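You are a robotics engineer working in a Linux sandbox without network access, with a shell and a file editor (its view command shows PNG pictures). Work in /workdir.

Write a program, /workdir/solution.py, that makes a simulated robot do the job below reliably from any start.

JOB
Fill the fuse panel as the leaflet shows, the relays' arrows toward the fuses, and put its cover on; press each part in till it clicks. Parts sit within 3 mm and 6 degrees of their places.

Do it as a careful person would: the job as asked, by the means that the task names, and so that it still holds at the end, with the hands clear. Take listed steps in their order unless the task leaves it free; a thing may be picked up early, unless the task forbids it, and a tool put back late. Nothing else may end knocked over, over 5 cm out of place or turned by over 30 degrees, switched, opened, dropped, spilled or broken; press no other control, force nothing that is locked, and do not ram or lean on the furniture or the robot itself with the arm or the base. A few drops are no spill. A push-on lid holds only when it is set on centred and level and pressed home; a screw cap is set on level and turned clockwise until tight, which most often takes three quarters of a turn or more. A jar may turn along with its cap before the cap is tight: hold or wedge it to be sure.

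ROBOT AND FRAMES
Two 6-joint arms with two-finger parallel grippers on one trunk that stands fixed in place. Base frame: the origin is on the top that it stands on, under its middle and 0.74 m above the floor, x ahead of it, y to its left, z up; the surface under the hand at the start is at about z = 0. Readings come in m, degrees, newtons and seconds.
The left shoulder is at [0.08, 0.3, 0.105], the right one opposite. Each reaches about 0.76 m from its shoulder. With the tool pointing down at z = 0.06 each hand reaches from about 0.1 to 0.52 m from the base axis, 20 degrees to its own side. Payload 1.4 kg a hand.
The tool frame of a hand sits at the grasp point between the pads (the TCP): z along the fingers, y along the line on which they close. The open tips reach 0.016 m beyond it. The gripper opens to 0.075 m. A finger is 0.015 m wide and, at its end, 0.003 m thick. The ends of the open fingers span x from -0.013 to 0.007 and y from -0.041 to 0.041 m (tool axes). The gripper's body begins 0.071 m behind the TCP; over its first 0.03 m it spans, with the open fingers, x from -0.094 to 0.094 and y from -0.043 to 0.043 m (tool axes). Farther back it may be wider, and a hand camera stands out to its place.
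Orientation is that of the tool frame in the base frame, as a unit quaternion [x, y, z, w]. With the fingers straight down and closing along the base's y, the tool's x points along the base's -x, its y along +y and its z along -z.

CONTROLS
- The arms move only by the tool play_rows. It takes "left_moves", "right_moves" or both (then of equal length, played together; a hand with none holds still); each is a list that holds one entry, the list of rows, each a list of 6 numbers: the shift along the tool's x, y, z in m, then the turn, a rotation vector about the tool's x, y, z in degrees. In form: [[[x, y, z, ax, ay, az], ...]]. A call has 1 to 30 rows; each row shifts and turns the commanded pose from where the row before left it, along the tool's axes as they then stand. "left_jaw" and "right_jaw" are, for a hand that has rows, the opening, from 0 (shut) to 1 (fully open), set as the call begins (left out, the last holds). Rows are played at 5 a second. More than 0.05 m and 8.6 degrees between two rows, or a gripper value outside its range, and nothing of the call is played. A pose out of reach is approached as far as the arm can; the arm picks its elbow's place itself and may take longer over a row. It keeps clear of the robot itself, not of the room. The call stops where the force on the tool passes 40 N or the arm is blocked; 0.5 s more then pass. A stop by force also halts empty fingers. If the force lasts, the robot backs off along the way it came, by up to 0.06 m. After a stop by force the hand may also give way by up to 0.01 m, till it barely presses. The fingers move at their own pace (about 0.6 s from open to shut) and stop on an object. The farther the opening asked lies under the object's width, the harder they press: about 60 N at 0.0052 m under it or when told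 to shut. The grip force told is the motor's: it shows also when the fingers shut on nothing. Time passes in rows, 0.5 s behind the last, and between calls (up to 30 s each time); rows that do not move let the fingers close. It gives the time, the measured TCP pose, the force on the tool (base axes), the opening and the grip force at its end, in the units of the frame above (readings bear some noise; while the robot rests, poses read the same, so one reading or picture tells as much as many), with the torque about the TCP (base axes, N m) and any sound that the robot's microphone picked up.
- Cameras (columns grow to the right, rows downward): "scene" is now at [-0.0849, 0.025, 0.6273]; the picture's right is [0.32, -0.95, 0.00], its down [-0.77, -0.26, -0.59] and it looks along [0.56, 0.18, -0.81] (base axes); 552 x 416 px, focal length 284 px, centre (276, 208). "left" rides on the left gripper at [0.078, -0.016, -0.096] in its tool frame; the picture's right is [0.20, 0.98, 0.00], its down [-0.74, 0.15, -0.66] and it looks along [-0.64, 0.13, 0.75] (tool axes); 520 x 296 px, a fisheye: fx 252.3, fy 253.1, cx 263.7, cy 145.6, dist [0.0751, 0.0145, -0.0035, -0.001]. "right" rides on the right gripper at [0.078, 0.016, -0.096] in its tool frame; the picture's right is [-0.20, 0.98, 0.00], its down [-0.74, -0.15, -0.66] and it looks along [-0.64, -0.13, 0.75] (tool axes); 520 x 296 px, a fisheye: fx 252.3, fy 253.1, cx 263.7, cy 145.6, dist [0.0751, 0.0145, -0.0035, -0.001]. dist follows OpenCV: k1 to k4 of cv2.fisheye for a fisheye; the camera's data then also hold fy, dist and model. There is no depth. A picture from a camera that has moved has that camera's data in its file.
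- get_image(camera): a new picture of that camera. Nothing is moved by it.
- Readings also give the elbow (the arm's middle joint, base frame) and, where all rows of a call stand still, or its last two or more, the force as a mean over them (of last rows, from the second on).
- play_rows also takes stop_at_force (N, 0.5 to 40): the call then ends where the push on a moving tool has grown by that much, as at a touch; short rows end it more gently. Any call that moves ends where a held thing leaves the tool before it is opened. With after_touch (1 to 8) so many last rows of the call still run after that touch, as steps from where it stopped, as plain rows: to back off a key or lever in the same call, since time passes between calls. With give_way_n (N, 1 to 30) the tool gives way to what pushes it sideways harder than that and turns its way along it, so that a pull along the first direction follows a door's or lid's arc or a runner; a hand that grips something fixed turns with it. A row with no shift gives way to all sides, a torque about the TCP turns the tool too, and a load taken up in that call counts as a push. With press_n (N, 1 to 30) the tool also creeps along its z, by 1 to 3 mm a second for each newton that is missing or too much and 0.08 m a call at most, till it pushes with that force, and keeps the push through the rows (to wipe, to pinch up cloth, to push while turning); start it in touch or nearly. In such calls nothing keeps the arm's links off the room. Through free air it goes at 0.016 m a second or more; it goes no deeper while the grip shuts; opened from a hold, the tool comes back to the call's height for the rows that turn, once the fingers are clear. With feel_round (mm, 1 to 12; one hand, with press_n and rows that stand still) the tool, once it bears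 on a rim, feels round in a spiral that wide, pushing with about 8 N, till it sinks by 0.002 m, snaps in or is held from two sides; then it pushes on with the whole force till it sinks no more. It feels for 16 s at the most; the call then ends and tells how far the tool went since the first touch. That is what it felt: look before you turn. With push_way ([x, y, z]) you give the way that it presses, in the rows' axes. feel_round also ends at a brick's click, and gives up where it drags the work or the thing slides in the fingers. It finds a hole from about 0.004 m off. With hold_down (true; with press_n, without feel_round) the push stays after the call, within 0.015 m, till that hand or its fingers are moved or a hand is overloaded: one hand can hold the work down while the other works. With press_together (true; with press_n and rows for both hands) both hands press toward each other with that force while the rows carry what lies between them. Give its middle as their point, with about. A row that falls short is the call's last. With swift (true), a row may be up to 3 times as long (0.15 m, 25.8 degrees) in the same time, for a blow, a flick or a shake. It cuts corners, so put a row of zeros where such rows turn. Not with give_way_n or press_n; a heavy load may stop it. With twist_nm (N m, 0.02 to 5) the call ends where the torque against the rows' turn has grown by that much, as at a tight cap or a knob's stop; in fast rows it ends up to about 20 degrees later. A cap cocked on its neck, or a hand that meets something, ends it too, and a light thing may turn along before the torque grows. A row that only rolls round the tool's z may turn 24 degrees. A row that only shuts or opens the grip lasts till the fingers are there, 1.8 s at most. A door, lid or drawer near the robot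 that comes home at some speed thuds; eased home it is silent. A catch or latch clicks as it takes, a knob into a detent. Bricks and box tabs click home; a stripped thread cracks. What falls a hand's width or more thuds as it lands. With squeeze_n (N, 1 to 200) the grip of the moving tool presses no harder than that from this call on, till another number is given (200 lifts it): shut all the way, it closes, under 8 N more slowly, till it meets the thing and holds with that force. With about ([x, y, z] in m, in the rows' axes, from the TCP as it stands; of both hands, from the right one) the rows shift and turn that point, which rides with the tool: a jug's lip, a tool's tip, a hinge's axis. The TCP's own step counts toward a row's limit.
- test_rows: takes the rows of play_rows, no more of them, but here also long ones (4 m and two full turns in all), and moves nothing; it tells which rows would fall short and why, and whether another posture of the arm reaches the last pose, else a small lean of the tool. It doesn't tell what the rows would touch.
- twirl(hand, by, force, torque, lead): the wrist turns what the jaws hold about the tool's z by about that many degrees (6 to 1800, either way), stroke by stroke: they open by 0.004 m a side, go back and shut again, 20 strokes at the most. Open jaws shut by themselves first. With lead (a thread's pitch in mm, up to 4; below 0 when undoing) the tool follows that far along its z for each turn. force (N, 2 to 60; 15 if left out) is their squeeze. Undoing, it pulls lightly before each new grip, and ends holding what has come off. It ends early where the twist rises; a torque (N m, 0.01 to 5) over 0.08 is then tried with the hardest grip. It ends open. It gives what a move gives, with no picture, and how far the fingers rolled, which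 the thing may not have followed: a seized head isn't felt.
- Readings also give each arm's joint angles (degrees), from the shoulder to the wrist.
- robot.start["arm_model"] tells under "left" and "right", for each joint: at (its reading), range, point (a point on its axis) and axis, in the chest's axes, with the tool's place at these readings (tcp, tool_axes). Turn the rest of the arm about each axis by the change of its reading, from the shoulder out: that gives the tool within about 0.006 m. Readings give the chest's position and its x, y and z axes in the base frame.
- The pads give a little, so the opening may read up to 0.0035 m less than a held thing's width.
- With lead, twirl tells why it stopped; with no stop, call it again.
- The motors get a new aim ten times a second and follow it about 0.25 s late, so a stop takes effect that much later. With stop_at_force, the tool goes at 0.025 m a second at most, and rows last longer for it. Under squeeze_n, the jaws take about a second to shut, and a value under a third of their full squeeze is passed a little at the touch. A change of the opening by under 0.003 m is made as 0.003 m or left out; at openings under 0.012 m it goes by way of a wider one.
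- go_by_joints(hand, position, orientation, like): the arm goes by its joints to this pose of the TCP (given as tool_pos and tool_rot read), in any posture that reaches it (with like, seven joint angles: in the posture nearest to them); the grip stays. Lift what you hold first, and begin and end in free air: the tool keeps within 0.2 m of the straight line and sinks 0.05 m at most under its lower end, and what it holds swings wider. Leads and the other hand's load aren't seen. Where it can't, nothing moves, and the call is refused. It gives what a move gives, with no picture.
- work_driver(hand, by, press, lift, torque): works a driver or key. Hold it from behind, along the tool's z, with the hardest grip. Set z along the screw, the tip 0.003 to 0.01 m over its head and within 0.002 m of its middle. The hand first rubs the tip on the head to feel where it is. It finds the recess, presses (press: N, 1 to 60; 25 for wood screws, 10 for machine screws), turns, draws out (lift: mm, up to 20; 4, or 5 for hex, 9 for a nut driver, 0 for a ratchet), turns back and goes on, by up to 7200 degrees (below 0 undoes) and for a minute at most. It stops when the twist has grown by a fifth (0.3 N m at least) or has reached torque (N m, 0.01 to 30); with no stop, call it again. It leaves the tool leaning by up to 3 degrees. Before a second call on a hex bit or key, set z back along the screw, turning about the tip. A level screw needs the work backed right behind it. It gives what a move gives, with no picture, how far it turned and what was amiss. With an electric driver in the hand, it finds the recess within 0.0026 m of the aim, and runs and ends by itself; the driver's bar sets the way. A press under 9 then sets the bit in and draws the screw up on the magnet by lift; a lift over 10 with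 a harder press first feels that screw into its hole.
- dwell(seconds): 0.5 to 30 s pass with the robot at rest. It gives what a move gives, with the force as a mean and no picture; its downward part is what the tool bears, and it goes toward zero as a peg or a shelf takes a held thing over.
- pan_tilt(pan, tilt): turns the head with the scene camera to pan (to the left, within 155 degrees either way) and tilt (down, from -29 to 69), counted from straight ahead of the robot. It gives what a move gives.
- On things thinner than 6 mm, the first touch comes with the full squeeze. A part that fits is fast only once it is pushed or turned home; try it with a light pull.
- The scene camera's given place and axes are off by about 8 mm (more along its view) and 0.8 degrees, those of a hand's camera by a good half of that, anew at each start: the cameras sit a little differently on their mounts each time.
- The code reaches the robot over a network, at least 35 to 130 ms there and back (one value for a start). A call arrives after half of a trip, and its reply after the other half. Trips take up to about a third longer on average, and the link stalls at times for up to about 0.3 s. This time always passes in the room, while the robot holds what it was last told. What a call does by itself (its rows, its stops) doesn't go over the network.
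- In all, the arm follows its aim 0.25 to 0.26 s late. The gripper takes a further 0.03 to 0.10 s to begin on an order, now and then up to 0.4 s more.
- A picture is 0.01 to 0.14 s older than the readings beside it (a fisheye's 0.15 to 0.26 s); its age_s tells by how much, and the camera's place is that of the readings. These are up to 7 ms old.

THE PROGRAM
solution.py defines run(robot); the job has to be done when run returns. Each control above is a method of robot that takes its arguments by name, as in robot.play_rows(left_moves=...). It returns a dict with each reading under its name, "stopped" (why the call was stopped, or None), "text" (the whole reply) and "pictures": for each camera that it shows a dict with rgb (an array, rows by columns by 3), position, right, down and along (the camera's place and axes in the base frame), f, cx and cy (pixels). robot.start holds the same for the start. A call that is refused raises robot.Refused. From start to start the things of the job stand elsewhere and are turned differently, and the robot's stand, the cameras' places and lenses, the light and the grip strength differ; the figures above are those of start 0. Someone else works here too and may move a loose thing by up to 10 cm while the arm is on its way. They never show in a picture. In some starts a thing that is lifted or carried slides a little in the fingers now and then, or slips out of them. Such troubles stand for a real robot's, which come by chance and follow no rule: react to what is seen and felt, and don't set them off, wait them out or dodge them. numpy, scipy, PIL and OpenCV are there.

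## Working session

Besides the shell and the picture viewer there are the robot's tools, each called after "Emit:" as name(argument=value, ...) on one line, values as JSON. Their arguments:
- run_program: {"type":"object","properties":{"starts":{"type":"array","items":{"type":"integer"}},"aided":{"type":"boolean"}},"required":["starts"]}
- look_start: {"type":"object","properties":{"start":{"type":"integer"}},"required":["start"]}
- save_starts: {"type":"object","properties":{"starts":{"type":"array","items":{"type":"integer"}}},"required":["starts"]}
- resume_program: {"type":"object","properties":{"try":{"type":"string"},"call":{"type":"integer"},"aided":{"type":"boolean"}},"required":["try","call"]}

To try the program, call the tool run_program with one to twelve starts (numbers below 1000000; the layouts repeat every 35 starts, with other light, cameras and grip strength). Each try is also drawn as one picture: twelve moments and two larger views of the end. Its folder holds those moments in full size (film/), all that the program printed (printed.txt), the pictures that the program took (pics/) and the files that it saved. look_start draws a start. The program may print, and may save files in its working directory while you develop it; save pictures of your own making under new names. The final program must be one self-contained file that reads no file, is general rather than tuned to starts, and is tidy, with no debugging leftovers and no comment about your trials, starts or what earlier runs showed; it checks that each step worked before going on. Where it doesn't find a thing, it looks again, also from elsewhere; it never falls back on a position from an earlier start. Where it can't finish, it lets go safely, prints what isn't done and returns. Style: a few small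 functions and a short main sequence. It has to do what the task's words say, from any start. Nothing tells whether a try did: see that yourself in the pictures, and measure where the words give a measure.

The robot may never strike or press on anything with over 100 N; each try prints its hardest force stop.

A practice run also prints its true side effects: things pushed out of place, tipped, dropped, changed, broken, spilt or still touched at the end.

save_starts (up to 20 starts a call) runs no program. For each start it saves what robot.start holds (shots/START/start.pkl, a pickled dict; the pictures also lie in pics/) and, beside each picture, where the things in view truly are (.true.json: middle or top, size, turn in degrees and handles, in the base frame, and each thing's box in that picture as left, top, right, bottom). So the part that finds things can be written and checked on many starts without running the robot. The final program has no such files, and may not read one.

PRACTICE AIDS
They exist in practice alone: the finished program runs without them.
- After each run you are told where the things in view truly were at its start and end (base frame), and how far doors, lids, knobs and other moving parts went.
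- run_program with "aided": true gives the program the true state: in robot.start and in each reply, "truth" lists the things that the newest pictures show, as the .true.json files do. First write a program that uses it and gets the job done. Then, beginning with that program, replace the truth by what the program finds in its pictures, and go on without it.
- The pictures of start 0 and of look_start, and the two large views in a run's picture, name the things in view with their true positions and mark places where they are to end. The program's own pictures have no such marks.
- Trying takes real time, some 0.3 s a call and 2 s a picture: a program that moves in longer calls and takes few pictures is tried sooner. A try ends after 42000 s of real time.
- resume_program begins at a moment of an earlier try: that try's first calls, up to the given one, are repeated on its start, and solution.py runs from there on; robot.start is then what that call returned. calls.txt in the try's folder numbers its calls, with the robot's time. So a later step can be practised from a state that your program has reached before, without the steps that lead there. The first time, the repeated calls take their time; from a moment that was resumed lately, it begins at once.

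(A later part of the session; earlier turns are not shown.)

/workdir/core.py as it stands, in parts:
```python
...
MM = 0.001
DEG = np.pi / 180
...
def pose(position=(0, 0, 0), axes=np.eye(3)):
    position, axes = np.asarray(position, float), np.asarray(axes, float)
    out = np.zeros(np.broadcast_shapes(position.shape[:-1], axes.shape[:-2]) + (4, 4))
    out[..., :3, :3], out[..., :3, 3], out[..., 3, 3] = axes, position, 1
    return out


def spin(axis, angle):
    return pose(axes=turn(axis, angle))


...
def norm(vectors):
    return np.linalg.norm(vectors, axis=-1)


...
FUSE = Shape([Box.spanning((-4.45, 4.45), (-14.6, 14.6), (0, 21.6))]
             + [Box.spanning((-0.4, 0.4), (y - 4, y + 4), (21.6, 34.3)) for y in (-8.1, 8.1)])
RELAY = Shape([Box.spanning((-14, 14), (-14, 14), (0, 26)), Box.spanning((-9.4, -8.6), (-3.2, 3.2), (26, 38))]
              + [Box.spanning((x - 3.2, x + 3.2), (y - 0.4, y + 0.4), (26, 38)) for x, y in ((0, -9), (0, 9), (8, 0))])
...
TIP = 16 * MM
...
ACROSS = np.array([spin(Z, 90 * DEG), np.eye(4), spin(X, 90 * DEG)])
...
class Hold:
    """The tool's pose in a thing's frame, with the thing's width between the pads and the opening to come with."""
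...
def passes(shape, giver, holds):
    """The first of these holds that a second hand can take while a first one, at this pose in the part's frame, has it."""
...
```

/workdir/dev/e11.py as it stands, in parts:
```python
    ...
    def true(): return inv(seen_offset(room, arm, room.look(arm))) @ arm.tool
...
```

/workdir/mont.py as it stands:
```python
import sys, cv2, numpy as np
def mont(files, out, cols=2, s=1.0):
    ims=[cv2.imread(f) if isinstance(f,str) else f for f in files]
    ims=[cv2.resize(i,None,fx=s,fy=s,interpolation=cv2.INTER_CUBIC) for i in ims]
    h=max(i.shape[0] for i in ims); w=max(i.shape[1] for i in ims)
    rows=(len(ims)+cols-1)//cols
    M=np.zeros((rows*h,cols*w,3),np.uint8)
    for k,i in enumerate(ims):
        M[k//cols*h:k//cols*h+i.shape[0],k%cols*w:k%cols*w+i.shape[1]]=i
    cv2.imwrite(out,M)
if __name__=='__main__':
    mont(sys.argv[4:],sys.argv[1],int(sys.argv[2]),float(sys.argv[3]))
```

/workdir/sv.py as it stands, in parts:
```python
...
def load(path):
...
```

```bash
cd /workdir && cat src/85_cover.py src/90_main.py dev/hooks.py
```

```text
# ---------------------------------------------------------------- the cover

LIP = 3 * MM


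def seek_cover(room):
    """Look for the cover around the place where it was last known, and then all over the table."""
    spots = CELLS[::10, ::10][room.table[::10, ::10]] + 0.03 * Z
    furniture = room.furniture
    for centre, reach in ((room.loose[0].middle if room.loose else room.lost, 0.15), (room.panel[:3, 3], 0.6)):
        region, room.loose = Box(pose(centre * [1, 1, 0]), np.array([reach, reach, 0.06])), []
        near = spots[(region.distance(spots) < 0.03) & (gap_to(room.fixed(), spots[:, None]) > 0)]
        room.furniture = furniture + [region]
        sides = [(room.arms[int(centre[1] < 0)], near)] if reach < 0.2 else [(arm, near[near[:, 1] * arm.side > 0]) for arm in room.arms]
        try:
            views = [view for arm, some in sides for view in sweep(room, arm, some + 0.04 * Z)]
        finally:
            room.furniture = furniture
        cover = find_cover(room, [Evidence(view, room.fixed()) for view in views], region)
        log('cover', len(views), cover and (cover.frame[:3, 3] * 1000, heading(cover.frame[:3, 1]) / DEG))  #DEV
        if cover:
            room.loose, room.lost = [cover], cover.middle
            return cover
    raise Trouble('the cover is not to be seen')


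def handle_holds(room, arm):
    """Holds on the cover's handle. Those with which the arm can set it on the panel name the rim as their socket."""
    holds = []
    for axis, flip, lean in itertools.product((0, 1), (0, np.pi), range(-40, 41, 10)):
        frame, width = pose(18 * MM * Z) @ ACROSS[axis] @ spin(Y, lean * DEG) @ spin(Z, flip) @ pose(-TIP * Z), 2 * COVER.boxes[1].half[axis]
        hold = Hold(frame, width, min(width + 24 * MM, FULL_OPENING), (lean / 25) ** 2 + 1.5 * axis)
        if COVER.boxes[0].distance(place(frame, hand_points(hold.opening))).min() > 2 * MM:
            spare = way_in(room, arm, RIM, hold)[1]
            hold.socket = RIM if spare > 4 * DEG else None
            hold.cost += ramp(spare, 14 * DEG, 4 * DEG) if hold.socket else 5
            holds.append(hold)
    return holds


def plan_cover(room, cover):
    """Arms and holds for picking the cover, the best first."""
    plans = [plan for arm in room.arms for plan in rate_holds(room, cover, handle_holds(room, arm)) if plan[1] is arm]
    return [plan[1:] for plan in sorted(plans, key=lambda plan: plan[0])]


def shift_cover(room, arm):
    """Set the held cover down on free table, where it can be taken with a hold that brings it onto the panel."""
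    count, grip = 3000, inv(arm.load.frame)
    spots = room.random.uniform((0.1, -0.45, COVER.length + MM), (0.5, 0.45, COVER.length + MM), (count, 3))
    frames = pose(spots, turn(Z, room.random.uniform(-np.pi, np.pi, count))) @ HEAD_UP
    frames = frames[arm.solve(frames @ grip)[1] > 8 * DEG]
    frames = frames[gap_to(room.boxes(), place(frames, COVER.hull)) > 22 * MM]
    costs = np.min([hold.cost + 3 * ramp(one.solve(frames @ hold.frame)[1], 15 * DEG, 0) + 9 * (one.solve(frames @ hold.frame)[1] < 4 * DEG)
                    for one in room.arms for hold in handle_holds(room, one)], 0)
    for frame in frames[np.argsort(costs)[:8]]:
        if arrive(room, arm, frame @ grip, hover=pose(APPROACH * Z) @ frame @ grip):
            return set_down(room, arm, frame @ grip)
    raise Trouble('there is no free place to set the cover down')


def catch_lip(room, arm, seat, corner):
    """Dip a corner of the cover just outside the panel's lip, draw it against the lip and level the cover.
    Gives the tool pose for the seat, and whether the cover has clicked already."""
    grip, foot = inv(arm.load.frame), pose(COVER.length * Z)
    # At each stage: the shift toward the corner and downward (mm), the dip (degrees), the pull and the push (N).
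    stages = [[3, -12, 1.2, 0, 0], [3, -4, 1.2, 0, 0], [3, -2, 1.2, 0, 1], [-2, -2, 1.2, 5, 2], [-2, 0, 0, 5, 3], [0, 0, 0, 0, 6]]
    shift, depth, dip, pull, push = (np.interp(np.arange(24), (0, 3, 5, 13, 18, 22), column) for column in np.transpose(stages))
    steps = np.c_[(np.outer(shift, corner) + np.outer(depth, Z)) * MM, np.outer(dip, np.cross(unit(corner), Z)) * DEG]
    tools, offset = seat @ foot @ twist(steps) @ inv(foot) @ grip, np.eye(4)
    for height in (12 * MM, 0):
        arm.settle(offset @ pose(height * Z) @ tools[0])
        offset = seen_offset(room, arm, room.look(arm))
    forces = (np.outer(push, Z) - np.outer(pull, corner)) @ seat[:3, :3].T
    return offset @ seat @ grip, arm.lean(offset @ tools, (arm.load.frame @ foot)[:3, 3], forces)


def close(room, arm):
    """Set the held cover over the panel's lip and press it till it clicks; tell whether it did."""
    hold = Hold(inv(arm.load.frame), arm.opening, arm.opening)
    seat, spare = way_in(room, arm, RIM, hold)
    if spare < 0 or not arrive(room, arm, seat @ hold.frame, hover=pose(55 * MM * Z) @ seat @ hold.frame):
        return False
    for corner in np.array([[1, 1, 0], [-1, -1, 0], [1, -1, 0], [-1, 1, 0]] * 2):
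        check_load(arm)
        home, clicked = catch_lip(room, arm, seat, corner)
        log('caught', corner, clicked, untwist(inv(seen_offset(room, arm, room.look(arm)) @ seat) @ arm.tool @ arm.load.frame) / np.repeat([MM, DEG], 3))  #DEV
        if press(arm, home, place(arm.load.frame, [COVER.length * Z])[0], (12,) if clicked else (12, 18, 23, 28)) or clicked:
            offset = seen_offset(room, arm, room.look(arm)); log('home', untwist(inv(offset @ seat) @ arm.tool @ arm.load.frame) / np.repeat([MM, DEG], 3)); shot('home', Evidence(room.look(arm)), Thing('cover', offset @ seat))  #DEV
            room.seated[RIM] = Thing('cover', seat)
            release(arm, 14 * MM)
            arm.back_off(APPROACH * unit(Z - arm.tool[:3, 2]))
            return True
        # The cover rests level on the lip, which tells how it sits in the fingers.
        view = room.look(arm)
        resting = Thing('cover', seen_offset(room, arm, view) @ pose(LIP * Z) @ seat)
        frame = refine([Evidence(view)], resting, resting.frame, (2.5, 2.5, 0, 0, 0, 0.8))[0]
        log('resting', untwist(inv(resting.frame) @ frame) / np.repeat([MM, DEG], 3), untwist(inv(arm.load.frame) @ inv(arm.tool) @ frame) / np.repeat([MM, DEG], 3)); shot('rest', Evidence(view), Thing('cover', frame))  #DEV
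        arm.load.frame = inv(arm.tool) @ frame
        arm.back_off(0.02 * Z)
    arm.back_off(APPROACH * Z)
    return False


def cover_up(room, row):
    """One try at putting the cover on. It may end with the cover set down where it is easier to take."""
    cover = seek_cover(room)
    arm = pick(room, cover, plan_cover(room, cover))
    sight_load(room, arm)
    keep(room, 'c')  #DEV
    if not close(room, arm):
        shift_cover(room, arm)


# ---------------------------------------------------------------- the job

def find_panel(room):
    """Find the panel roughly with the head's camera."""
    for arm in room.arms:
        room.park(arm)
    for pan, tilt in ((0, 48), (15, 45), (-15, 45), (0, 58), (0, 38)):
        room.robot.pan_tilt(pan=pan, tilt=tilt)
        room.robot.dwell(seconds=0.5)
        view = View(room.robot.get_image(camera='scene')['pictures']['scene'])
        score, frame, _ = match_labels(view, pose([0.33, 0, PANEL_TOP]), (160, 320))
        log('panel', score, frame[:3, 3] * 1000)  #DEV
        if score > 5:
            return frame
    raise Trouble('the panel is not to be seen')


def survey(room):
    """Learn the arms' flaws at the panel, then map the table with the hands' cameras."""
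    room.panel = find_panel(room)
    room.lost = room.panel[:3, 3]
    # Until they are seen, the leaflet and the cover get a wide berth.
    room.furniture = [Box.spanning((200, 400), (-100, 350), (-42, 260)).at(room.panel),
                      Box.spanning((120, 450), (-450, -100), (-42, 40)).at(room.panel)]
    for arm in room.arms:
        learn_arm(room, arm)
    spots = place(room.panel, grid(np.arange(-0.32, 0.32, 0.025), np.arange(-0.55, 0.56, 0.025), [-0.03]))
    spots = spots[gap_to(POLE + [PANEL_BOXES[0].at(room.panel), room.furniture[0]], spots[:, None]) > 0]
    views = [view for arm in room.arms[::-1] for view in sweep(room, arm, spots[spots[:, 1] * arm.side > -0.01])]
    room.furniture = []
    evidence = [Evidence(view, room.fixed()) for view in views]
    room.furniture = find_furniture(room, evidence)
    cover = find_cover(room, evidence, Box.spanning((-100, 300), (-500, -100), (-40, -40)).at(room.panel))
    room.loose = [cover] if cover else []
    room.table = find_table(room, evidence)
    evidence.clear()
    find_parts(room, [Evidence(view, room.fixed()) for view in views])
    log('found', *[thing.kind for thing in room.loose])  #DEV


def persist(room, step, row, tries=20):
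    """Repeat a step, clearing up after each mishap, until all places of a row are filled."""
    mishap, left = False, tries
    while not all(socket in room.seated for socket in row):
        if not left:
            raise Trouble('a part would not go into its place')
        count = len(room.seated)
        try:
            if mishap:
                recover(room)
            mishap = False
            step(room, row)
        except Trouble as trouble:
            log('TROUBLE', trouble, room.robot.t)  #DEV
            room.setbacks.append(room.lost)
            mishap = True
        left = tries if len(room.seated) > count else left - 1
        if len(room.seated) > count: progress(room)  #DEV
# ======== development hooks
import pickle as _pk, time as _time, os as _os
np.set_printoptions(precision=2, suppress=True, linewidth=170)
_LOG = []
_N = [0]
def _f(x): return ' '.join(map(str, map(_f, x))) if isinstance(x, tuple) else '[' + ' '.join('%.1f' % v for v in x) + ']' if isinstance(x, np.ndarray) and x.dtype.kind == 'f' and x.ndim == 1 else round(float(x), 2) if isinstance(x, (float, np.floating)) else x
def log(*a):
    with open('log.txt', 'a') as f: print(f'[{_N[0]}]', *[_f(x) for x in a], file=f)
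class Spy:
    def __init__(s, r): s._r = r; s.start = r.start; s.Refused = r.Refused; s.truth = r.start.get('truth'); s.t = r.start['time']; s.last = None
    def __getattr__(s, n):
        f = getattr(s._r, n)
        def g(**k):
            d = f(**k); _N[0] += 1
            if d.get('truth'): s.truth = d['truth']
            s.t = d.get('time', s.t); s.last = {k: d[k] for k in ('time', 'left_tool_pos', 'right_tool_pos')} if 'left_tool_pos' in d else s.last
            odd = [l for l in d.get('text', '').split('\n') if l.strip() and not l.startswith(('stopped', 'time:', 'left_', 'right_', 'chest', 'head pan')) and 'joints allow' not in l]
            if n == 'test_rows' and odd and 'every row' not in d['text']: log('refused') if _LOG[-1:] != ['r'] else 0; _LOG.append('r'); return d
            if n == 'play_rows': _LOG.append('p')
            if n != 'get_image' and 'every row' not in d.get('text', '') and (odd or d.get('stopped')): log('TEXT', n, (d.get('stopped') or '').replace('; the commanded pose is now the measured one', '').replace('it sank and bears again, or is held from two sides', 'sank').replace('stopped in ', ''), *[__import__('re').sub(r'rows? (\d+, )+', '', o)[:150].replace('tool went since the first touch', 'went') for o in odd])
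            return d
        return g
def snap(name, arm, view=None):
    v = view or arm.look()
    _pk.dump(dict(view={**vars(v), 'rgb': v.rgb.astype(np.uint8)}, tool=arm.tool, eye=arm.eye, opening=arm.opening, q=arm.q, truth=arm.robot.truth, hand=arm.name), open(f'{name}.pkl', 'wb'))
    return v
def scene(name, robot):
    v = View(robot.get_image(camera='scene')['pictures']['scene'])
    _pk.dump(dict(view={**vars(v), 'rgb': v.rgb.astype(np.uint8)}, truth=robot.truth), open(f'{name}.pkl', 'wb'))
    return v
_send = Arm.send
def _logsend(a, aims, *r, **k):
    _send(a, aims, *r, **k)
    if np.abs(a.aim - a.read).max() > 3 * DEG: log('LEAN', a.name, len(aims), (a.aim - a.read) / DEG, a.read / DEG)
Arm.send = _logsend
def pack(v): return {**vars(v), 'rgb': v.rgb.astype(np.uint8), 'screens': [(b.frame, b.half) for b in getattr(v, 'screens', [])]}
def unpack(d):
    v = View.__new__(View); vars(v).update(d); v.screens = [Box(*b) for b in d.get('screens', [])]; return v
def shot(name, ev, thing):
    v = ev.view; c = v.pixels(thing.middle); half, s = (60, 3) if thing.kind != 'cover' else (180, 1); x0, y0 = c - half
    im = cv2.warpAffine(((v.rgb / 255) ** 0.75 * 255).astype(np.uint8)[..., ::-1].copy(), np.array([[s, 0, -x0 * s], [0, s, -y0 * s]], float), (2 * half * s,) * 2, flags=cv2.INTER_CUBIC)
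    for b in thing.boxes:
        for p in (v.pixels(place(b.frame, [p for p in grid(*[np.linspace(-1, 1, 7)] * 3) if (abs(p) == 1).sum() > 1] * b.half)) - [x0, y0]) * s: cv2.circle(im, tuple((p * 16).astype(int)), 10, (255, 0, 255), -1, cv2.LINE_AA, 4)
    cv2.putText(im, f'{_N[0]} {name}', (2, 14), 0, 0.5, (255, 255, 0)); cv2.imwrite(f's{_N[0]:04d}_{name}.jpg', im)
    _pk.dump(dict(view=pack(v), kind=thing.kind, frame=thing.frame), open(f's{_N[0]:04d}_{name}.pkl', 'wb'))
def restore(robot, path):
    d = _pk.load(open(path, 'rb')); room = Room(robot); room.panel = d['panel']; room.furniture = [Box(*b) for b in d['furniture']]
    room.table, room.loose, room.seated = d.get('table'), [Thing(*t) for t in d.get('loose', [])], {(SOCKETS + [RIM])[k]: Thing(*t) for k, t in d.get('seated', {}).items()}
    room.setbacks, room.lost, room.random = d.get('setbacks', []), d.get('lost'), d.get('random', room.random)
    for a, s in zip(room.arms, d['arms']):
        a.flaws, a.sightings, a.aim, a.anchored, a.tables, a.home, a.home_spot = s['flaws'], s['sightings'], s['aim'], s.get('anchored', True), s['tables'], s['home'], s['home_spot']
        a.load = s.get('load') and Thing(*s['load']); a.note(robot.start); a.width = a.opening
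    return room
def keep(room, name):
    th = lambda t: t and (t.kind, t.frame); S = SOCKETS + [RIM]
    _pk.dump(dict(t=room.robot.t, panel=room.panel, table=room.table, furniture=[(b.frame, b.half) for b in room.furniture], loose=[th(t) for t in room.loose], seated={S.index(k): th(t) for k, t in room.seated.items()}, setbacks=room.setbacks, lost=room.lost, random=room.random,
        arms=[dict(flaws=a.flaws, sightings=a.sightings, aim=a.aim, read=a.read, anchored=a.anchored, tables=a.tables, home=a.home, home_spot=a.home_spot, load=th(a.load)) for a in room.arms]), open(f'{name}.state', 'wb')); log('kept', name, 't', room.robot.t)
    _os.makedirs('/workdir/states', exist_ok=True); __import__('shutil').copy(f'{name}.state', '/workdir/states/' + key(room.robot.last))
def key(d): return '%.1f_%.3f_%.3f' % (d['time'], d['left_tool_pos'][0], d['right_tool_pos'][0])
```

View /workdir/start0/pics/000_scene.png

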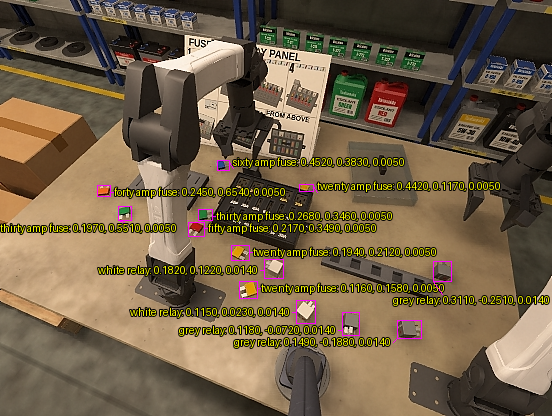

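```bash
cd /workdir && cat sm.py lg.sh sv.py | head -80; python3 sm.py 038 | cut -c1-260 | head -120; df -h /workdir | tail -1
```

```text
import sys,glob,re
for d in sorted(glob.glob(f'/workdir/runs/{sys.argv[1]}*'),key=lambda d:int(d.split('start')[1])):
    L=open(d+'/log.txt').read().splitlines(); c=lambda p:sum(bool(re.search(p,l)) for l in L)
    print('##',d.split('/')[-1],L[-1][:60],'| picks',c(' pre '),'laid',c(' laid '),'rubs',c(' rub '),'stuck',c(' stuck '),'noway',c('no way in'),'lean',c('LEAN'),'cover tries',c(' caught '))
    out=[]
    for l in L:
        if re.search('TROUBLE|GAVE UP|TEXT(?!.*heard: snap$)',l): out.append(re.sub(r' \d+\.\d+$','',l.replace('TROUBLE ','').replace('TEXT play_rows ','').replace('the ',''))[:int(sys.argv[2]) if sys.argv[2:] else 70])
    if out: print('   ','; '.join(out[:14]),'...' if len(out)>14 else '')
    p=open(d+'/printed.txt').read().strip()
    if p: print('    PRINTED',p[-400:])
#!/bin/bash
# short log of a run
d=$(ls -d runs/$1* | tail -1); shift
grep -v -e ' load ' -e 'labels' -e ' kept ' "$@" $d/log.txt | cut -c1-170
from core import *
import pickle,glob,time
from mont import mont
np.set_printoptions(precision=1,suppress=True,linewidth=170)
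def unpack(d):
    v = View.__new__(View); vars(v).update(d); v.screens = [Box(*b) for b in d.get('screens', [])]; return v
def survey(s):
    d=pickle.load(open(sorted(glob.glob(f'runs/*_start{s}/survey.pk'))[-1],'rb')); d['views']=[unpack(v) for v in d['views']]; d['scenes']=[unpack(v) for v in d['scenes']]; return d
def bgr(v): return v.rgb[...,::-1].clip(0,255).astype(np.uint8).copy()
import sys; sys.path.insert(0,'dev')
def offline(s,run=None):
    f=sorted(glob.glob(f'runs/{run or "*"}_start{s}/cal.state'))[-1]; d=pickle.load(open(f,'rb'))
    st=pickle.load(open(f'shots/{s}/start.pkl','rb')); room=Room(type('R',(),dict(start=st,get_image=lambda camera:st))); room.panel=d['panel']
    for a,x in zip(room.arms,d['arms']): a.flaws=x['flaws']; a.read=a.aim=x['read']
    return room
COL = {'twenty': 'yellow', 'thirty': 'green', 'forty': 'orange', 'fifty': 'red', 'sixty': 'blue', 'grey': 'grey', 'white': 'white'}
def load(path):
    d=pickle.load(open(path,'rb')); s=int(path.split('start')[1].split('/')[0])%35
    st=pickle.load(open(f'shots/{s}/start.pkl','rb')); room=Room(type('R',(),dict(start=st,get_image=lambda camera:st))); room.panel=d['panel']
    for a,x in zip(room.arms,d['arms']):
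        a.flaws=x['flaws']; a.read=a.aim=np.array([75*a.side,-8,-5,-25,0,0])*DEG; a.sightings=x['sightings']; a.home,a.home_spot=x['home'],x['home_spot']
    room.furniture=[Box(*b) for b in d['furniture']]; room.table=d['table']; room.loose=[Thing(*t) for t in d['loose']]
    room.seated={(SOCKETS+[RIM])[k]:Thing(*t) for k,t in d['seated'].items()}
    return room
## 038_start0 [2351] END 18 3769.8 cpu 385 | picks 39 laid 13 rubs 42 stuck 7 noway 0 lean 12 cover tries 1
    [514] a part is not where it was; [902]  left hand out of reach, approached as far as arm can: row 16 (r; [991]  right hand out of reach, approached as far as arm can: row 2 (r; [991] right arm fell short; [1594] left hand met something on its way to green
## 038_start7 [702] END 2 1228.5 cpu 235 | picks 10 laid 6 rubs 2 stuck 0 noway 0 lean 8 cover tries 0
    [516] a part is not where it was; [544] right hand missed white part; [557] a part is not where it was; [569] a part is not where it was; [581] a part is not where it was; [593] a part is not where it was; [613] row 18 (right hand): held thing left tool; [
## 038_start9 [1744] END 18 2708.1 cpu 292 | picks 30 laid 10 rubs 17 stuck 0 noway 0 lean 2 cover tries 1
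    [551] row 7 (left hand): held thing left tool; [551] left arm was stopped: stopped in row 7 (left hand): held thing l; [597] a part is not where it was; [1290] left hand missed red part; [1450] right hand missed blue part 
## 038_start12 [2325] END 18 3714.5 cpu 438 | picks 39 laid 16 rubs 31 stuck 3 noway 0 lean 15 cover tries 2
    [311]  right hand out of reach, approached as far as arm can: row 8 (r; [311] right arm fell short; [1026] left hand missed red part; [1044] left hand missed red part; [1158] left hand missed red part; [1311]  right hand out of reach, approached as far as 
## 038_start17 [244] offered [-7.0 1.9 -4.2 0.3 3.0 -0.1] 0.8 lean 0 [295.9 | picks 2 laid 0 rubs 0 stuck 0 noway 0 lean 0 cover tries 0
    [216]  right hand out of reach, approached as far as arm can: row 7 (r; [216] right arm fell short 
    PRINTED                               ^^^^^^^^^^^^^^^^^^^^^^^^^^^^^^^^^^^^^^^^^^^^^^^^^^^^^^^^^^^^^^^^^^
  File "solution.py", line 1841, in g
    d = f(**k); _N[0] += 1
           ~~~~~~~~~~~~^^
Refused: it found no way there; nothing moved
## 038_start27 [545] TROUBLE no hand can get at the grey part 947.7 | picks 5 laid 0 rubs 3 stuck 0 noway 0 lean 2 cover tries 0
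    [263] no hand can get at grey part; [434] right hand met something on its way to grey part; [435]  right hand out of reach, approached as far as arm can: row 6 (r; [436]  right hand out of reach, approached as far as arm can: row 1 (r; [448] no hand can ge
    PRINTED   ~~~~~~^^^^^^^^^^^^^^^^^^^^^^^^^^^^^^^^^^^^^^^^^^^^^^^^
  File "solution.py", line 360, in sample
    return cv2.remap(image, flat, None, cv2.INTER_LINEAR).reshape(pixels.shape[:-1] + image.shape[2:])
           ~~~~~~~~~^^^^^^^^^^^^^^^^^^^^^^^^^^^^^^^^^^^^^
cv2.error: OpenCV(4.12.0) /io/opencv/modules/imgproc/src/imgwarp.cpp:1703: error: (-215:Assertion failed) !_map1.empty() in function 'remap'
/dev/vda        252G  3.6G   78G   5% /
```

```bash
cd /workdir && ./lg.sh 038_start7 -e LEAN | sed -n 1,110p
```

```text
[11] panel 9.72 [344.0 -201.1 40.0]
[199] found cover red red orange orange yellow yellow yellow green green green blue blue white grey white white grey
[206] inspected grey [211.3 -312.4 14.0] [-1.0 0.0 0.0] 0.87 317.4
[208] refused
[215] pre grey right 2 tilt 0 open 54.0 q 0.97
[220] down [1.0 -1.5 1.4]
[228] laid [114.0 46.5 18.6]
[238] inspected grey [107.4 37.6 14.0] [-1.0 0.0 0.0] 0.86 372.4
[243] pre grey left 1 tilt 14 open 44.0 q 0.99
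[249] down [1.9 -1.3 1.8]
[260] head [-0.0 0.1 0.0 -0.0]
[273] print 0.27 grey
[273] offered [-8.8 -0.4 3.7 3.9 -4.0 -89.8] 0.81 lean 10 [283.7 7.1 81.8]
[282] laid [95.1 93.7 23.9]
[292] inspected grey [91.5 98.0 20.1] [0.2 -1.0 0.0] 0.89 495.2
[297] pre grey left 0 tilt 9 open 44.0 q 0.86
[303] down [1.5 1.0 1.4]
[310] refused
[321] print 0.37 grey
[321] offered [0.5 -3.4 6.1 2.6 -0.1 0.4] 1.4 lean 10 [252.7 0.6 88.0]
[334] insert right 0 axis 1
[342] gauge [5.7 8.9 -15.1] shift -3.72
[351] rub 0.0 [-0.7 0.5 -6.8]
[353] TEXT play_rows  heard: snap
[353] pressed True 18 F 16.2 609.1
[356] home [-0.6 0.6 -0.5]
[358] === seated 1 cpu 109
[362] inspected grey [153.6 -172.5 14.0] [-1.0 0.0 0.0] 0.91 619.4
[371] pre grey left 1 tilt 15 open 44.0 q 0.87
[377] down [-0.5 -0.0 -3.0]
[388] print 0.37 grey
[388] offered [-6.3 -0.3 5.1 3.3 -3.0 -89.9] 0.95 lean 10 [177.4 22.8 127.0]
[397] laid [110.9 55.9 21.8]
[403] inspected grey [107.1 56.0 14.0] [0.0 1.0 0.0] 0.92 696.7
[408] pre grey left 0 tilt 0 open 44.0 q 0.83
[412] down [1.9 1.5 1.5]
[422] head [0.0 0.0 -0.0 -0.0]
[433] print 0.19 grey
[433] offered [-0.9 8.8 -5.5 0.2 2.7 -179.9] 0.92 lean 10 [275.2 85.3 96.0]
[445] print 0.38 grey
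[445] offered [1.5 -0.3 10.6 1.8 -0.1 0.1] 1.2 lean 10 [277.0 0.6 78.0]
[458] insert right 2 axis 1
[466] gauge [4.6 9.9 -12.4] shift -7.17
[473] rub 0.0 [-0.4 -0.4 -8.4]
[475] TEXT play_rows  heard: snap
[475] pressed True 18 F 20.1 824.5
[478] home [-0.5 -0.2 -1.0]
[480] === seated 2 cpu 136
[484] inspected white [135.0 -373.6 14.0] [-1.0 0.0 0.0] 0.8 835.5
[489] pre white right 2 tilt 11 open 54.0 q 0.7
[492] down [2.7 1.6 -0.1]
[499] laid [96.0 66.2 19.4]
[516] inspected None 888.1
[516] TROUBLE a part is not where it was 888.1
[531] inspected white [180.0 -489.3 17.0] [-0.0 -1.0 0.0] 0.79 915.4
[536] pre white right 0 tilt 3 open 44.0 q 0.61
[542] down [1.7 0.7 0.6]
[544] TROUBLE the right hand missed the white part 941.6
[557] inspected None 960.9
[557] TROUBLE a part is not where it was 960.9
[569] inspected None 983.4
[569] TROUBLE a part is not where it was 983.4
[581] inspected None 1008.1
[581] TROUBLE a part is not where it was 1008.1
[593] inspected None 1031.0
[593] TROUBLE a part is not where it was 1031.0
[597] inspected white [67.9 -622.7 14.0] [-1.0 0.0 0.0] 0.86 1038.8
[602] pre white right 1 tilt 0 open 44.0 q 0.89
[607] down [1.1 -1.3 0.3]
[613] TEXT play_rows row 18 (right hand): the held thing left the tool
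[613] TROUBLE the right arm was stopped: stopped in row 18 (right hand): the held thing left the tool; the commanded pose is now the measured one 1073.0
[626] inspected grey [180.1 -489.2 14.2] [-0.0 -1.0 0.0] 0.86 1092.6
[631] pre grey right 0 tilt 1 open 44.0 q 0.69
[635] down [1.0 1.1 0.8]
[642] laid [118.5 39.1 19.6]
[651] inspected grey [110.8 31.3 14.0] [-1.0 0.0 0.0] 0.88 1141.1
[653] refused
[672] pre grey left 1 tilt 14 open 44.0 q 0.9
[678] down [0.8 -2.2 1.8]
[690] print 0.36 grey
[690] offered [-10.7 -1.1 7.4 2.2 -2.0 -90.2] 0.89 lean 10 [250.5 69.3 65.3]
[700] laid [85.6 94.5 25.0]
[702] GAVE UP a part would not go into its place
[702] END 2 1228.5 cpu 235
```

```bash
cd /workdir && cat t28.py | head -40; cat mont.py; ls runs | tail -12
```

```text
from sv import *
def curve(im,v,box,s,col):
    c=box.corners()
    for i in range(8):
        for k in (1,2,4):
            if not i&k:
                P=(v.pixels(c[i]+np.outer(np.linspace(0,1,24),c[i|k]-c[i]))+0.5)*s-0.5
                for p in P: cv2.circle(im,tuple((p*16).astype(int)),14,col,-1,cv2.LINE_AA,4)
def big(v,s,g=0.7): return cv2.resize(((bgr(v)/255)**g*255).astype(np.uint8),None,fx=s,fy=s,interpolation=cv2.INTER_CUBIC)
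if __name__=='__main__':
    ds=[pickle.load(open(f,'rb')) for f in sorted(glob.glob('runs/035_start3/c?.pkl'))]
    vs=[unpack(d['view']) for d in ds]
    th=Thing('cover',ds[0]['cover']); ims=[]
    for v in vs[:4]:
        ev=Evidence(v); f,sc=refine([ev],th,th.frame,(4,4,2,0,0,2)); print((f[:3,3]-th.frame[:3,3])*1000,heading(f[:3,1])/DEG,sc,likeness([ev],Thing('cover',f)))
        im=big(v,2.5)
        for b in Thing('cover',f).boxes: curve(im,v,b,2.5,(0,0,255))
        ims.append(im[:560,200:1100])
    mont(ims,'v/a.png',2,1)
import sys, cv2, numpy as np
def mont(files, out, cols=2, s=1.0):
    ims=[cv2.imread(f) if isinstance(f,str) else f for f in files]
    ims=[cv2.resize(i,None,fx=s,fy=s,interpolation=cv2.INTER_CUBIC) for i in ims]
    h=max(i.shape[0] for i in ims); w=max(i.shape[1] for i in ims)
    rows=(len(ims)+cols-1)//cols
    M=np.zeros((rows*h,cols*w,3),np.uint8)
    for k,i in enumerate(ims):
        M[k//cols*h:k//cols*h+i.shape[0],k%cols*w:k%cols*w+i.shape[1]]=i
    cv2.imwrite(out,M)
if __name__=='__main__':
    mont(sys.argv[4:],sys.argv[1],int(sys.argv[2]),float(sys.argv[3]))
032_start3
033_start3
034_start3
035_start3
036_start3
037_start3
038_start0
038_start12
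038_start17
038_start27
038_start7
038_start9
```

```bash
cd /workdir && cat t37.py | head -40; cat > t38.py <<'E'
from sv import *
for shape,name in ((RELAY,'relay'),(FUSE,'fuse')):
  for gaxis in (0,1):
    print(name,'giver axis',gaxis)
    for glean in (60,75,90,105,120,135):
      for flip in (0,180):
        axes=ACROSS[gaxis]@spin(Y,glean*DEG)@spin(Z,flip*DEG)
        ext=(shape.half/(np.abs(axes[:3,2])+1e-9)).min()
        g=pose(1.2*shape.half[2]*Z)@axes@pose(0.35*ext*Z)@pose(-TIP*Z)
        out=[]
        for tflip in (0,180):
            s=''
            for lean in (-30,-20,-10,0,10,20,30):
                ax=1-gaxis
                f=pose((9-abs(lean)/15)*MM*Z)@ACROSS[ax]@spin(Y,lean*DEG)@spin(Z,tflip*DEG)@pose(-TIP*Z)
                h=Hold(f,2*shape.half[ax],2*shape.half[ax]+16*MM)
                s+='#' if passes(shape,g,[h]) else '.'
            out.append(s+' camside %+d'%np.sign(-f[:3,0]@g[:3,2]))
        print('  z.z %5.2f'%g[2,2],'cam','head ' if g[2,0]<0 else 'blade',out)
E
python3 t38.py
```

```text
from sv import *
room=load('runs/038_start7/k.state'); giver,taker=room.arms
for kind in ('grey','red'):
  row=ROWS[kind=='red']; holds=head_holds(room,taker,row,kind); shape=SHAPES[kind]
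  print(kind,[(SOCKETS.index(h.socket),int(closing_axis(h.frame)),round(h.cost,1)) for h in holds[:8]])
  for gflip in (0,180):
    for glean in (-30,-15,0,15,30):
        g=pose(1.2*shape.half[2]*Z)@ACROSS[1]@spin(Y,(90+glean)*DEG)@spin(Z,gflip*DEG)@pose(3*MM*Z)@pose(-TIP*Z)
        giver.load=Thing(kind,inv(g)); out=[]
        for flip in (0,180):
          for lean in (-20,-10,0,10,20):
            f=pose((9-abs(lean)/15)*MM*Z)@ACROSS[0]@spin(Y,lean*DEG)@spin(Z,flip*DEG)@pose(-TIP*Z); h=Hold(f,2*shape.half[0],2*shape.half[0]+16*MM)
            out.append('%3d'%len(plan_meeting(room,giver,h)) if passes(shape,g,[h]) else '  -')
        print(' cam to','head ' if g[2,0]<0 else 'blade','giver z.z %.2f'%g[2,2],*out)
relay giver axis 0
  z.z  0.50 cam head  ['....... camside +1', '....... camside -1']
  z.z  0.50 cam blade ['....... camside +1', '....... camside -1']
  z.z  0.26 cam head  ['.##.... camside +1', '....##. camside -1']
  z.z  0.26 cam blade ['....... camside +1', '....... camside -1']
  z.z  0.00 cam head  ['######. camside -1', '.###### camside -1']
  z.z  0.00 cam blade ['....... camside -1', '....... camside -1']
  z.z -0.26 cam head  ['####### camside -1', '####### camside +1']
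  z.z -0.26 cam blade ['....... camside -1', '....... camside +1']
  z.z -0.50 cam head  ['####### camside -1', '####### camside +1']
  z.z -0.50 cam blade ['####... camside -1', '...#### camside +1']
  z.z -0.71 cam head  ['####### camside -1', '####### camside +1']
  z.z -0.71 cam blade ['######. camside -1', '.###### camside +1']
relay giver axis 1
  z.z  0.50 cam head  ['....... camside +1', '....... camside -1']
  z.z  0.50 cam blade ['....... camside +1', '....... camside -1']
  z.z  0.26 cam head  ['.##.... camside +1', '....##. camside -1']
  z.z  0.26 cam blade ['....... camside +1', '....... camside -1']
  z.z  0.00 cam head  ['######. camside -1', '.###### camside +1']
  z.z  0.00 cam blade ['....... camside -1', '....... camside +1']
  z.z -0.26 cam head  ['####### camside -1', '####### camside +1']
  z.z -0.26 cam blade ['....... camside -1', '....... camside +1']
  z.z -0.50 cam head  ['####### camside -1', '####### camside +1']
  z.z -0.50 cam blade ['####... camside -1', '...#### camside +1']
  z.z -0.71 cam head  ['####### camside -1', '####### camside +1']
  z.z -0.71 cam blade ['######. camside -1', '.###### camside +1']
fuse giver axis 0
  z.z  0.50 cam head  ['....... camside +1', '....... camside -1']
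  z.z  0.50 cam blade ['....... camside +1', '....... camside -1']
  z.z  0.26 cam head  ['....... camside +1', '....... camside -1']
  z.z  0.26 cam blade ['....... camside +1', '....... camside -1']
  z.z  0.00 cam head  ['....... camside -1', '....... camside -1']
  z.z  0.00 cam blade ['....... camside -1', '....... camside -1']
  z.z -0.26 cam head  ['....... camside -1', '....... camside +1']
  z.z -0.26 cam blade ['....... camside -1', '....... camside +1']
  z.z -0.50 cam head  ['####### camside -1', '####### camside +1']
  z.z -0.50 cam blade ['....... camside -1', '....... camside +1']
  z.z -0.71 cam head  ['####### camside -1', '####### camside +1']
  z.z -0.71 cam blade ['....... camside -1', '....... camside +1']
fuse giver axis 1
  z.z  0.50 cam head  ['....... camside +1', '....... camside -1']
  z.z  0.50 cam blade ['....... camside +1', '....... camside -1']
  z.z  0.26 cam head  ['####... camside +1', '...#### camside -1']
  z.z  0.26 cam blade ['....... camside +1', '....... camside -1']
  z.z  0.00 cam head  ['#####.. camside -1', '..##### camside +1']
  z.z  0.00 cam blade ['....... camside -1', '....... camside +1']
  z.z -0.26 cam head  ['######. camside -1', '.###### camside +1']
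  z.z -0.26 cam blade ['.##.... camside -1', '....##. camside +1']
  z.z -0.50 cam head  ['######. camside -1', '.###### camside +1']
  z.z -0.50 cam blade ['####... camside -1', '...#### camside +1']
  z.z -0.71 cam head  ['######. camside -1', '.###### camside +1']
  z.z -0.71 cam blade ['#####.. camside -1', '..##### camside +1']
```

```bash
cd /workdir && python3 - <<'E'
import json,glob,collections
import numpy as np
for s in range(35):
    T={}
    for f in glob.glob(f'shots/{s}/pics/*.true.json'):
        d=json.load(open(f))
        for t in (d if isinstance(d,list) else d.get('things',d)):
            T[json.dumps(t.get('middle',t.get('top')))+t['name']]=t
    odd=[(t['name'],np.round(np.array(t.get('middle',t.get('top')))*1000).astype(int).tolist()) for t in T.values() if ('fuse' in t['name'] and 'amp' in t['name'] and abs(t['middle'][2]-0.005)>0.0015) or (t['name'].endswith('relay') and abs(t['middle'][2]-0.014)>0.0015)]
    p=[np.round(np.array(t.get('middle',t.get('top')))*1000).astype(int).tolist() for t in T.values() if 'panel' in t['name']]
    print(s,len(T),p[:1],odd)
E
```

```text
Traceback (most recent call last):
  File "<stdin>", line 9, in <module>
KeyError: 'middle'
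```

```bash
cd /workdir && ./lg.sh 038_start12 | grep -n -B8 -A14 -e 'stopped' -e 'force' | cut -c1-190 | head -80; ./lg.sh 038_start9 | tail -22
```

```text
201-[1389] TEXT play_rows  heard: snap
202-[1389] pressed True 27 F 23.9 2308.9
203-[1392] home [0.5 -0.1 0.4]
204-[1394] === seated 12 cpu 334
205-[1398] inspected green [420.0 436.6 4.5] [-1.0 0.0 0.0] 1.32 2318.1
206-[1403] pre green left 1 tilt 0 open 45.2 q 1.17
207-[1409] down [1.1 2.5 0.2]
208-[1415] TEXT play_rows row 5 (left hand): the held thing left the tool
209:[1415] TROUBLE the left arm was stopped: stopped in row 5 (left hand): the held thing left the tool; the commanded pose is now the measured one 2344.5
210-[1421] inspected yellow [172.5 521.5 4.5] [-1.0 0.0 0.0] 1.3 2356.7
211-[1426] pre yellow left 1 tilt 0 open 45.2 q 1.35
212-[1431] down [2.4 1.2 0.2]
213-[1438] laid [99.3 -69.6 9.3]
214-[1447] inspected yellow [90.4 -58.1 4.5] [-1.0 0.0 0.0] 1.31 2398.9
215-[1452] pre yellow right 1 tilt 0 open 45.2 q 1.1
216-[1457] down [1.0 -0.5 -0.3]
217-[1468] offered [-7.1 1.3 2.8 -0.0 2.7 -0.1] 1.03 lean 0 [291.9 -79.1 95.5]
218-[1481] insert left 14 axis 0
219-[1489] gauge [-12.8 2.0 -18.6] shift -0.1
220-[1496] rub 0.0 [-3.9 -2.9 -16.3]
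221-[1505] rub 2.0 [-1.0 2.8 -15.8]
222-[1511] rub -2.0 [0.3 -1.3 -15.4]
223-[1517] rub 0.7 [0.2 0.8 -15.4]
--
237-[1602] laid [364.2 -40.9 20.4]
238-[1611] inspected yellow [342.0 -42.7 4.5] [-1.0 0.0 0.0] 1.15 2643.5
239-[1616] pre yellow right 1 tilt 0 open 45.2 q 1.16
240-[1621] down [0.5 0.3 -0.7]
241-[1632] offered [-4.5 1.4 2.7 0.0 5.5 -0.0] 1.21 lean 0 [279.6 -10.3 71.6]
242-[1642] insert left 14 axis 0
243-[1650] gauge [8.3 3.3 -15.7] shift -3.56
244-[1660] rub 0.0 [0.1 0.3 -6.1]
245:[1662] TEXT play_rows row 5 (left hand): the force on the tool passed its limit at 42 N (the readings are from after the stop) heard: snap stops so far: 1, the hardest at
246:[1662] TROUBLE the left arm was stopped: stopped in row 5 (left hand): the force on the tool passed its limit at 42 N (the readings are from after the stop); the commande
247-[1663] TEXT play_rows  stops so far: 1, the hardest at 42 N
248-[1664] TEXT go_by_joints  stops so far: 1, the hardest at 42 N
249-[1665] TEXT play_rows  heard: pop stops so far: 1, the hardest at 42 N
250-[1666] TEXT go_by_joints  stops so far: 1, the hardest at 42 N
251-[1668] TEXT play_rows  stops so far: 1, the hardest at 42 N
252-[1669] TEXT go_by_joints  stops so far: 1, the hardest at 42 N
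253-[1670] TEXT play_rows  stops so far: 1, the hardest at 42 N
254-[1670] laid [103.3 100.7 21.5]
255-[1671] TEXT play_rows  stops so far: 1, the hardest at 42 N
256-[1672] TEXT play_rows  stops so far: 1, the hardest at 42 N
257-[1673] TEXT go_by_joints  stops so far: 1, the hardest at 42 N
258-[1675] TEXT play_rows  stops so far: 1, the hardest at 42 N
259-[1676] inspected yellow [101.4 97.5 4.5] [-1.0 0.0 0.0] 1.26 2738.8
260-[1677] TEXT go_by_joints  stops so far: 1, the hardest at 42 N
--
556-[2011] TEXT play_rows  stops so far: 1, the hardest at 42 N
557-[2012] TEXT go_by_joints  stops so far: 1, the hardest at 42 N
558-[2014] TEXT play_rows  stops so far: 1, the hardest at 42 N
559-[2015] TEXT play_rows  stops so far: 1, the hardest at 42 N
560-[2016] TEXT play_rows  stops so far: 1, the hardest at 42 N
561-[2017] TEXT play_rows  stops so far: 1, the hardest at 42 N
562-[2018] rub 0.0 [-0.0 0.6 -8.6]
563-[2019] TEXT play_rows  stops so far: 1, the hardest at 42 N
564:[2020] TEXT play_rows row 8 (left hand): the force on the tool passed its limit at 44 N (the readings are from after the stop) heard: snap stops so far: 2, the hardest at
565:[2020] TROUBLE the left arm was stopped: stopped in row 8 (left hand): the force on the tool passed its limit at 44 N (the readings are from after the stop); the commande
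566-[2021] TEXT play_rows  stops so far: 2, the hardest at 44 N
567-[2022] TEXT go_by_joints  stops so far: 2, the hardest at 44 N
568-[2023] TEXT play_rows  heard: pop stops so far: 2, the hardest at 44 N
569-[2024] TEXT go_by_joints  stops so far: 2, the hardest at 44 N
570-[2026] TEXT play_rows  stops so far: 2, the hardest at 44 N
571-[2027] TEXT go_by_joints  stops so far: 2, the hardest at 44 N
572-[2028] TEXT play_rows  stops so far: 2, the hardest at 44 N
573-[2028] laid [157.9 85.9 21.7]
574-[2029] TEXT play_rows  stops so far: 2, the hardest at 44 N
575-[2030] TEXT play_rows  stops so far: 2, the hardest at 44 N
576-[2031] TEXT go_by_joints  stops so far: 2, the hardest at 44 N
577-[2033] TEXT play_rows  stops so far: 2, the hardest at 44 N
578-[2034] inspected red [156.6 87.1 4.5] [-1.0 0.0 0.0] 1.22 3314.4
579-[2035] TEXT go_by_joints  stops so far: 2, the hardest at 44 N
--
734-[2224] TEXT play_rows  stops so far: 2, the hardest at 44 N
735-[2225] TEXT play_rows  stops so far: 2, the hardest at 44 N
736-[2226] TEXT play_rows  stops so far: 2, the hardest at 44 N
737-[2226] down [1.6 1.8 1.2]
738-[2227] TEXT play_rows  stops so far: 2, the hardest at 44 N
739-[2228] TEXT play_rows  stops so far: 2, the hardest at 44 N
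[1612] laid [133.6 103.0 7.6]
[1621] inspected red [138.0 102.2 4.5] [-1.0 0.0 0.0] 1.31 2540.6
[1626] pre red left 1 tilt 0 open 45.2 q 1.17
[1632] down [1.3 2.1 1.2]
[1642] offered [-0.8 -0.3 -5.2 -0.0 2.5 0.1] 1.02 lean 0 [240.2 103.9 65.4]
[1653] insert right 13 axis 0
[1662] gauge [-10.0 2.3 -21.4] shift 3.27
[1672] rub 0.0 [-0.1 1.5 -8.6]
[1675] TEXT play_rows  heard: snap
[1675] pressed True 23 F 26.3 2628.1
[1678] home [-0.2 0.5 0.6]
[1680] === seated 17 cpu 288
[1680] === cover
[1704] cover 6 [531.7 -475.6 54.7] 63.64
[1709] pre cover right 1 tilt 19 open 75.0 q 1.0
[1715] down [-0.5 -1.4 -2.7]
[1736] caught [1 1 0] False [0.1 -0.2 -2.1 -0.2 -0.2 -0.6]
[1738] TEXT play_rows  heard: snap
[1738] pressed True 18 F 16.5 2702.8
[1741] home [0.0 -0.1 -1.1 -0.0 0.8 -0.5]
[1744] === seated 18 cpu 292
[1744] END 18 2708.1 cpu 292
```

```bash
cd /workdir && python3 - <<'E'
import json,glob,collections
import numpy as np
from sv import *
for s in range(35):
    T={}
    for f in glob.glob(f'shots/{s}/pics/*.true.json'):
        d=json.load(open(f))
        for t in (d if isinstance(d,list) else d.get('things',d)):
            t['m']=t.get('middle',t.get('top',t.get('at')))
            if t['m'] is None: continue
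            T[json.dumps(t['m'])+t['name']]=t
    mm=lambda t:np.round(np.array(t['m'])*1000).astype(int).tolist()
    odd=[(t['name'].split()[0],mm(t)) for t in T.values() if ('amp' in t['name'] and abs(t['m'][2]-0.005)>0.0015) or (t['name'].endswith('relay') and abs(t['m'][2]-0.014)>0.0015)]
    p=[mm(t) for t in T.values() if 'panel' in t['name']]
    if odd or 1: print(s,len(T),p[:1],odd)
D=pickle.load(open('runs/038_start12/data.pk','rb'))
room=load('runs/038_start12/k.state'); L=room.arms[0]
for i,(n,read,aim,F,Tq) in enumerate(D):
    if np.linalg.norm(F)>30 or (i+1<len(D) and np.linalg.norm(D[i+1][3])>35): print(i,n,read/DEG,(aim-read)/DEG,np.array(F))
E
```

```text
0 0 [] []
1 0 [] []
2 0 [] []
3 0 [] []
4 0 [] []
5 0 [] []
6 0 [] []
7 0 [] []
8 0 [] []
9 0 [] []
10 0 [] []
11 0 [] []
12 0 [] []
13 0 [] []
14 0 [] []
15 0 [] []
16 0 [] []
17 0 [] []
18 0 [] []
19 0 [] []
20 0 [] []
21 0 [] []
22 0 [] []
23 0 [] []
24 0 [] []
25 0 [] []
26 0 [] []
27 0 [] []
28 0 [] []
29 0 [] []
30 0 [] []
31 0 [] []
32 0 [] []
33 0 [] []
34 0 [] []
```

```bash
cd /workdir && ls shots/0 shots/0/* | head -20; python3 - <<'E'
from sv import *
D=pickle.load(open('runs/038_start12/data.pk','rb'))
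Fs=np.array([np.linalg.norm(d[3]) for d in D]); print(len(D),np.sort(Fs)[-12:])
for i in np.argsort(-Fs)[:3]:
    for k in range(i-2,i+3):
        n,read,aim,F,Tq=D[k]; print(k,n,read/DEG,(aim-read)/DEG,np.array(F))
    print()
E
grep -n -e 'row 5 (left hand): the force' -B12 runs/038_start12/log.txt | head -20 | cut -c1-200; sed -n 1660,1664p runs/038_start12/calls.txt | cut -c1-300
```

```text
shots/0/start.pkl

shots/0:
pics
start.pkl

shots/0/pics:
000_left.json
000_left.png
000_left.true.json
000_right.json
000_right.png
000_right.true.json
000_scene.json
000_scene.png
000_scene.true.json
1129 [24.7 25.1 25.5 25.8 25.9 26.4 27.4 27.8 27.8 28.1 28.2 29.5]
925 left [-11.2   2.4  27.6 -28.9  -0.6  11.2] [ 0.2  4.2  3.4 -6.1  0.4  0.5] [ 3.9  0.  27.1]
926 left [-11.7   3.   27.6 -29.   -0.2  11.3] [-0.2  4.4  4.2 -7.4  1.8  0.5] [ 2.2  0.9 28. ]
927 left [-11.2   3.7  28.1 -29.9  -0.5  10.9] [ 0.2  4.3  4.2 -7.5  0.8 -0.5] [-1.9 -1.5 29.4]
928 left [-11.7   2.8  27.7 -29.5  -0.2  11.3] [-0.2 -1.  -0.8  0.7  0.5  0.5] [-0.8  1.5 -2. ]
929 left [-11.6   2.8  27.7 -29.5  -0.3  11.3] [-0.1  0.  -0.   0.   0.1  0. ] [0.2 0.7 0.7]

303 left [-19.8  16.6  10.4 -26.2  -0.4  19.4] [-0.4  4.8  3.8 -5.9  2.5  0.7] [ 3.1  2.2 24.4]
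304 left [-19.9  16.8  10.7 -26.4  -0.3  19.4] [-0.4  5.7  4.2 -7.1  2.8  0.7] [ 1.4  0.4 27.8]
305 left [-19.9  17.4  11.2 -27.3  -0.1  19.4] [-0.3  5.8  4.2 -7.1  3.   0.7] [ 1.2 -0.1 28.2]
306 left [-19.8  17.   10.7 -26.7  -0.5  19.6] [-0.4 -1.3 -0.7  0.6 -0.6  0.5] [ 2.3  1.6 -3.2]
307 left [-19.8  17.2  10.5 -26.7  -0.3  19.5] [-0.  -0.1  0.1  0.1 -0.1  0.2] [ 0.5 -0.2  0.7]

924 left [-11.7   2.6  27.  -28.6  -0.3  11.2] [-0.3  3.2  3.2 -4.8  1.3  0.6] [ 1.4  1.2 21.2]
925 left [-11.2   2.4  27.6 -28.9  -0.6  11.2] [ 0.2  4.2  3.4 -6.1  0.4  0.5] [ 3.9  0.  27.1]
926 left [-11.7   3.   27.6 -29.   -0.2  11.3] [-0.2  4.4  4.2 -7.4  1.8  0.5] [ 2.2  0.9 28. ]
927 left [-11.2   3.7  28.1 -29.9  -0.5  10.9] [ 0.2  4.3  4.2 -7.5  0.8 -0.5] [-1.9 -1.5 29.4]
928 left [-11.7   2.8  27.7 -29.5  -0.2  11.3] [-0.2 -1.  -0.8  0.7  0.5  0.5] [-0.8  1.5 -2. ]

357-[1611] inspected yellow [342.0 -42.7 4.5] [-1.0 0.0 0.0] 1.15 2643.5
358-[1616] pre yellow right 1 tilt 0 open 45.2 q 1.16
359-[1621] down [0.5 0.3 -0.7]
360-[1632] offered [-4.5 1.4 2.7 0.0 5.5 -0.0] 1.21 lean 0 [279.6 -10.3 71.6]
361-[1642] kept i12 t 2690.5
362-[1642] insert left 14 axis 0
363-[1647] load [-0.6 1.1 -0.6 -0.4 0.2 -0.1] 1.05
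364-[1650] labels [ 6 10 11 12 13 14 15 16] rms 0.07 [-1.3 -0.7 0.1 0.4 -0.0 0.1]
365-[1650] gauge [8.3 3.3 -15.7] shift -3.56
366-[1653] labels [ 6  9 10 11 12 13 14 15 16] rms 0.08 [-0.9 -0.7 0.0 0.4 0.1 0.2]
367-[1660] labels [ 6  9 10 11 12 13 14 15 16] rms 0.08 [-1.2 -0.8 -0.2 0.3 -0.0 0.3]
368-[1660] rub 0.0 [0.1 0.3 -6.1]
369:[1662] TEXT play_rows row 5 (left hand): the force on the tool passed its limit at 42 N (the readings are from after the stop) heard: snap stops so far: 1, the hardest at 42 N
370:[1662] TROUBLE the left arm was stopped: stopped in row 5 (left hand): the force on the tool passed its limit at 42 N (the readings are from after the stop); the commanded pose is now the measured
1660 2716.1 s get_image
1661 2718.4 s play_rows
1662 2719.8 s play_rows
1663 2721.2 s play_rows
1664 2722.0 s go_by_joints
```

```bash
cd /workdir && head -c 900 shots/0/pics/000_scene.true.json; echo; grep -n "true.json" *.py | head -5
```

```text
{"time_s": 0.0, "things": [{"name": "fifty amp fuse", "centre": [0.217, 0.349, 0.005], "size": [0.009, 0.029, 0.034], "yaw": 175.0, "tilt": 90, "foot_top_z": [0.0, 0.009], "box": [188, 222, 204, 236]}, {"name": "thirty amp fuse", "centre": [0.268, 0.346, 0.005], "size": [0.009, 0.029, 0.034], "yaw": -58.0, "tilt": 90, "foot_top_z": [0.0, 0.009], "box": [198, 209, 212, 220]}, {"name": "twenty amp fuse", "centre": [0.194, 0.212, 0.005], "size": [0.009, 0.029, 0.034], "yaw": -99.0, "tilt": 90, "foot_top_z": [0.0, 0.009], "box": [231, 245, 249, 260]}, {"name": "sixty amp fuse", "centre": [0.43, 0.64, 0.005], "size": [0.009, 0.029, 0.034], "yaw": 133.0, "tilt": 90, "foot_top_z": [0.0, 0.009]}, {"name": "forty amp fuse", "centre": [0.245, 0.654, 0.005], "size": [0.009, 0.029, 0.034], "yaw": 28.0, "tilt": 90, "foot_top_z": [0.0, 0.009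], "box": [97, 185, 110, 196]}, {"name": "twenty amp fuse", "
t2.py:6:    for f in glob.glob(f'shots/{s}/pics/*.true.json'):
t34.py:5:    for f in glob.glob(f'shots/{s}/pics/*.true.json'):
t35.py:5:    for f in glob.glob(f'shots/{s}/pics/*.true.json'):
```

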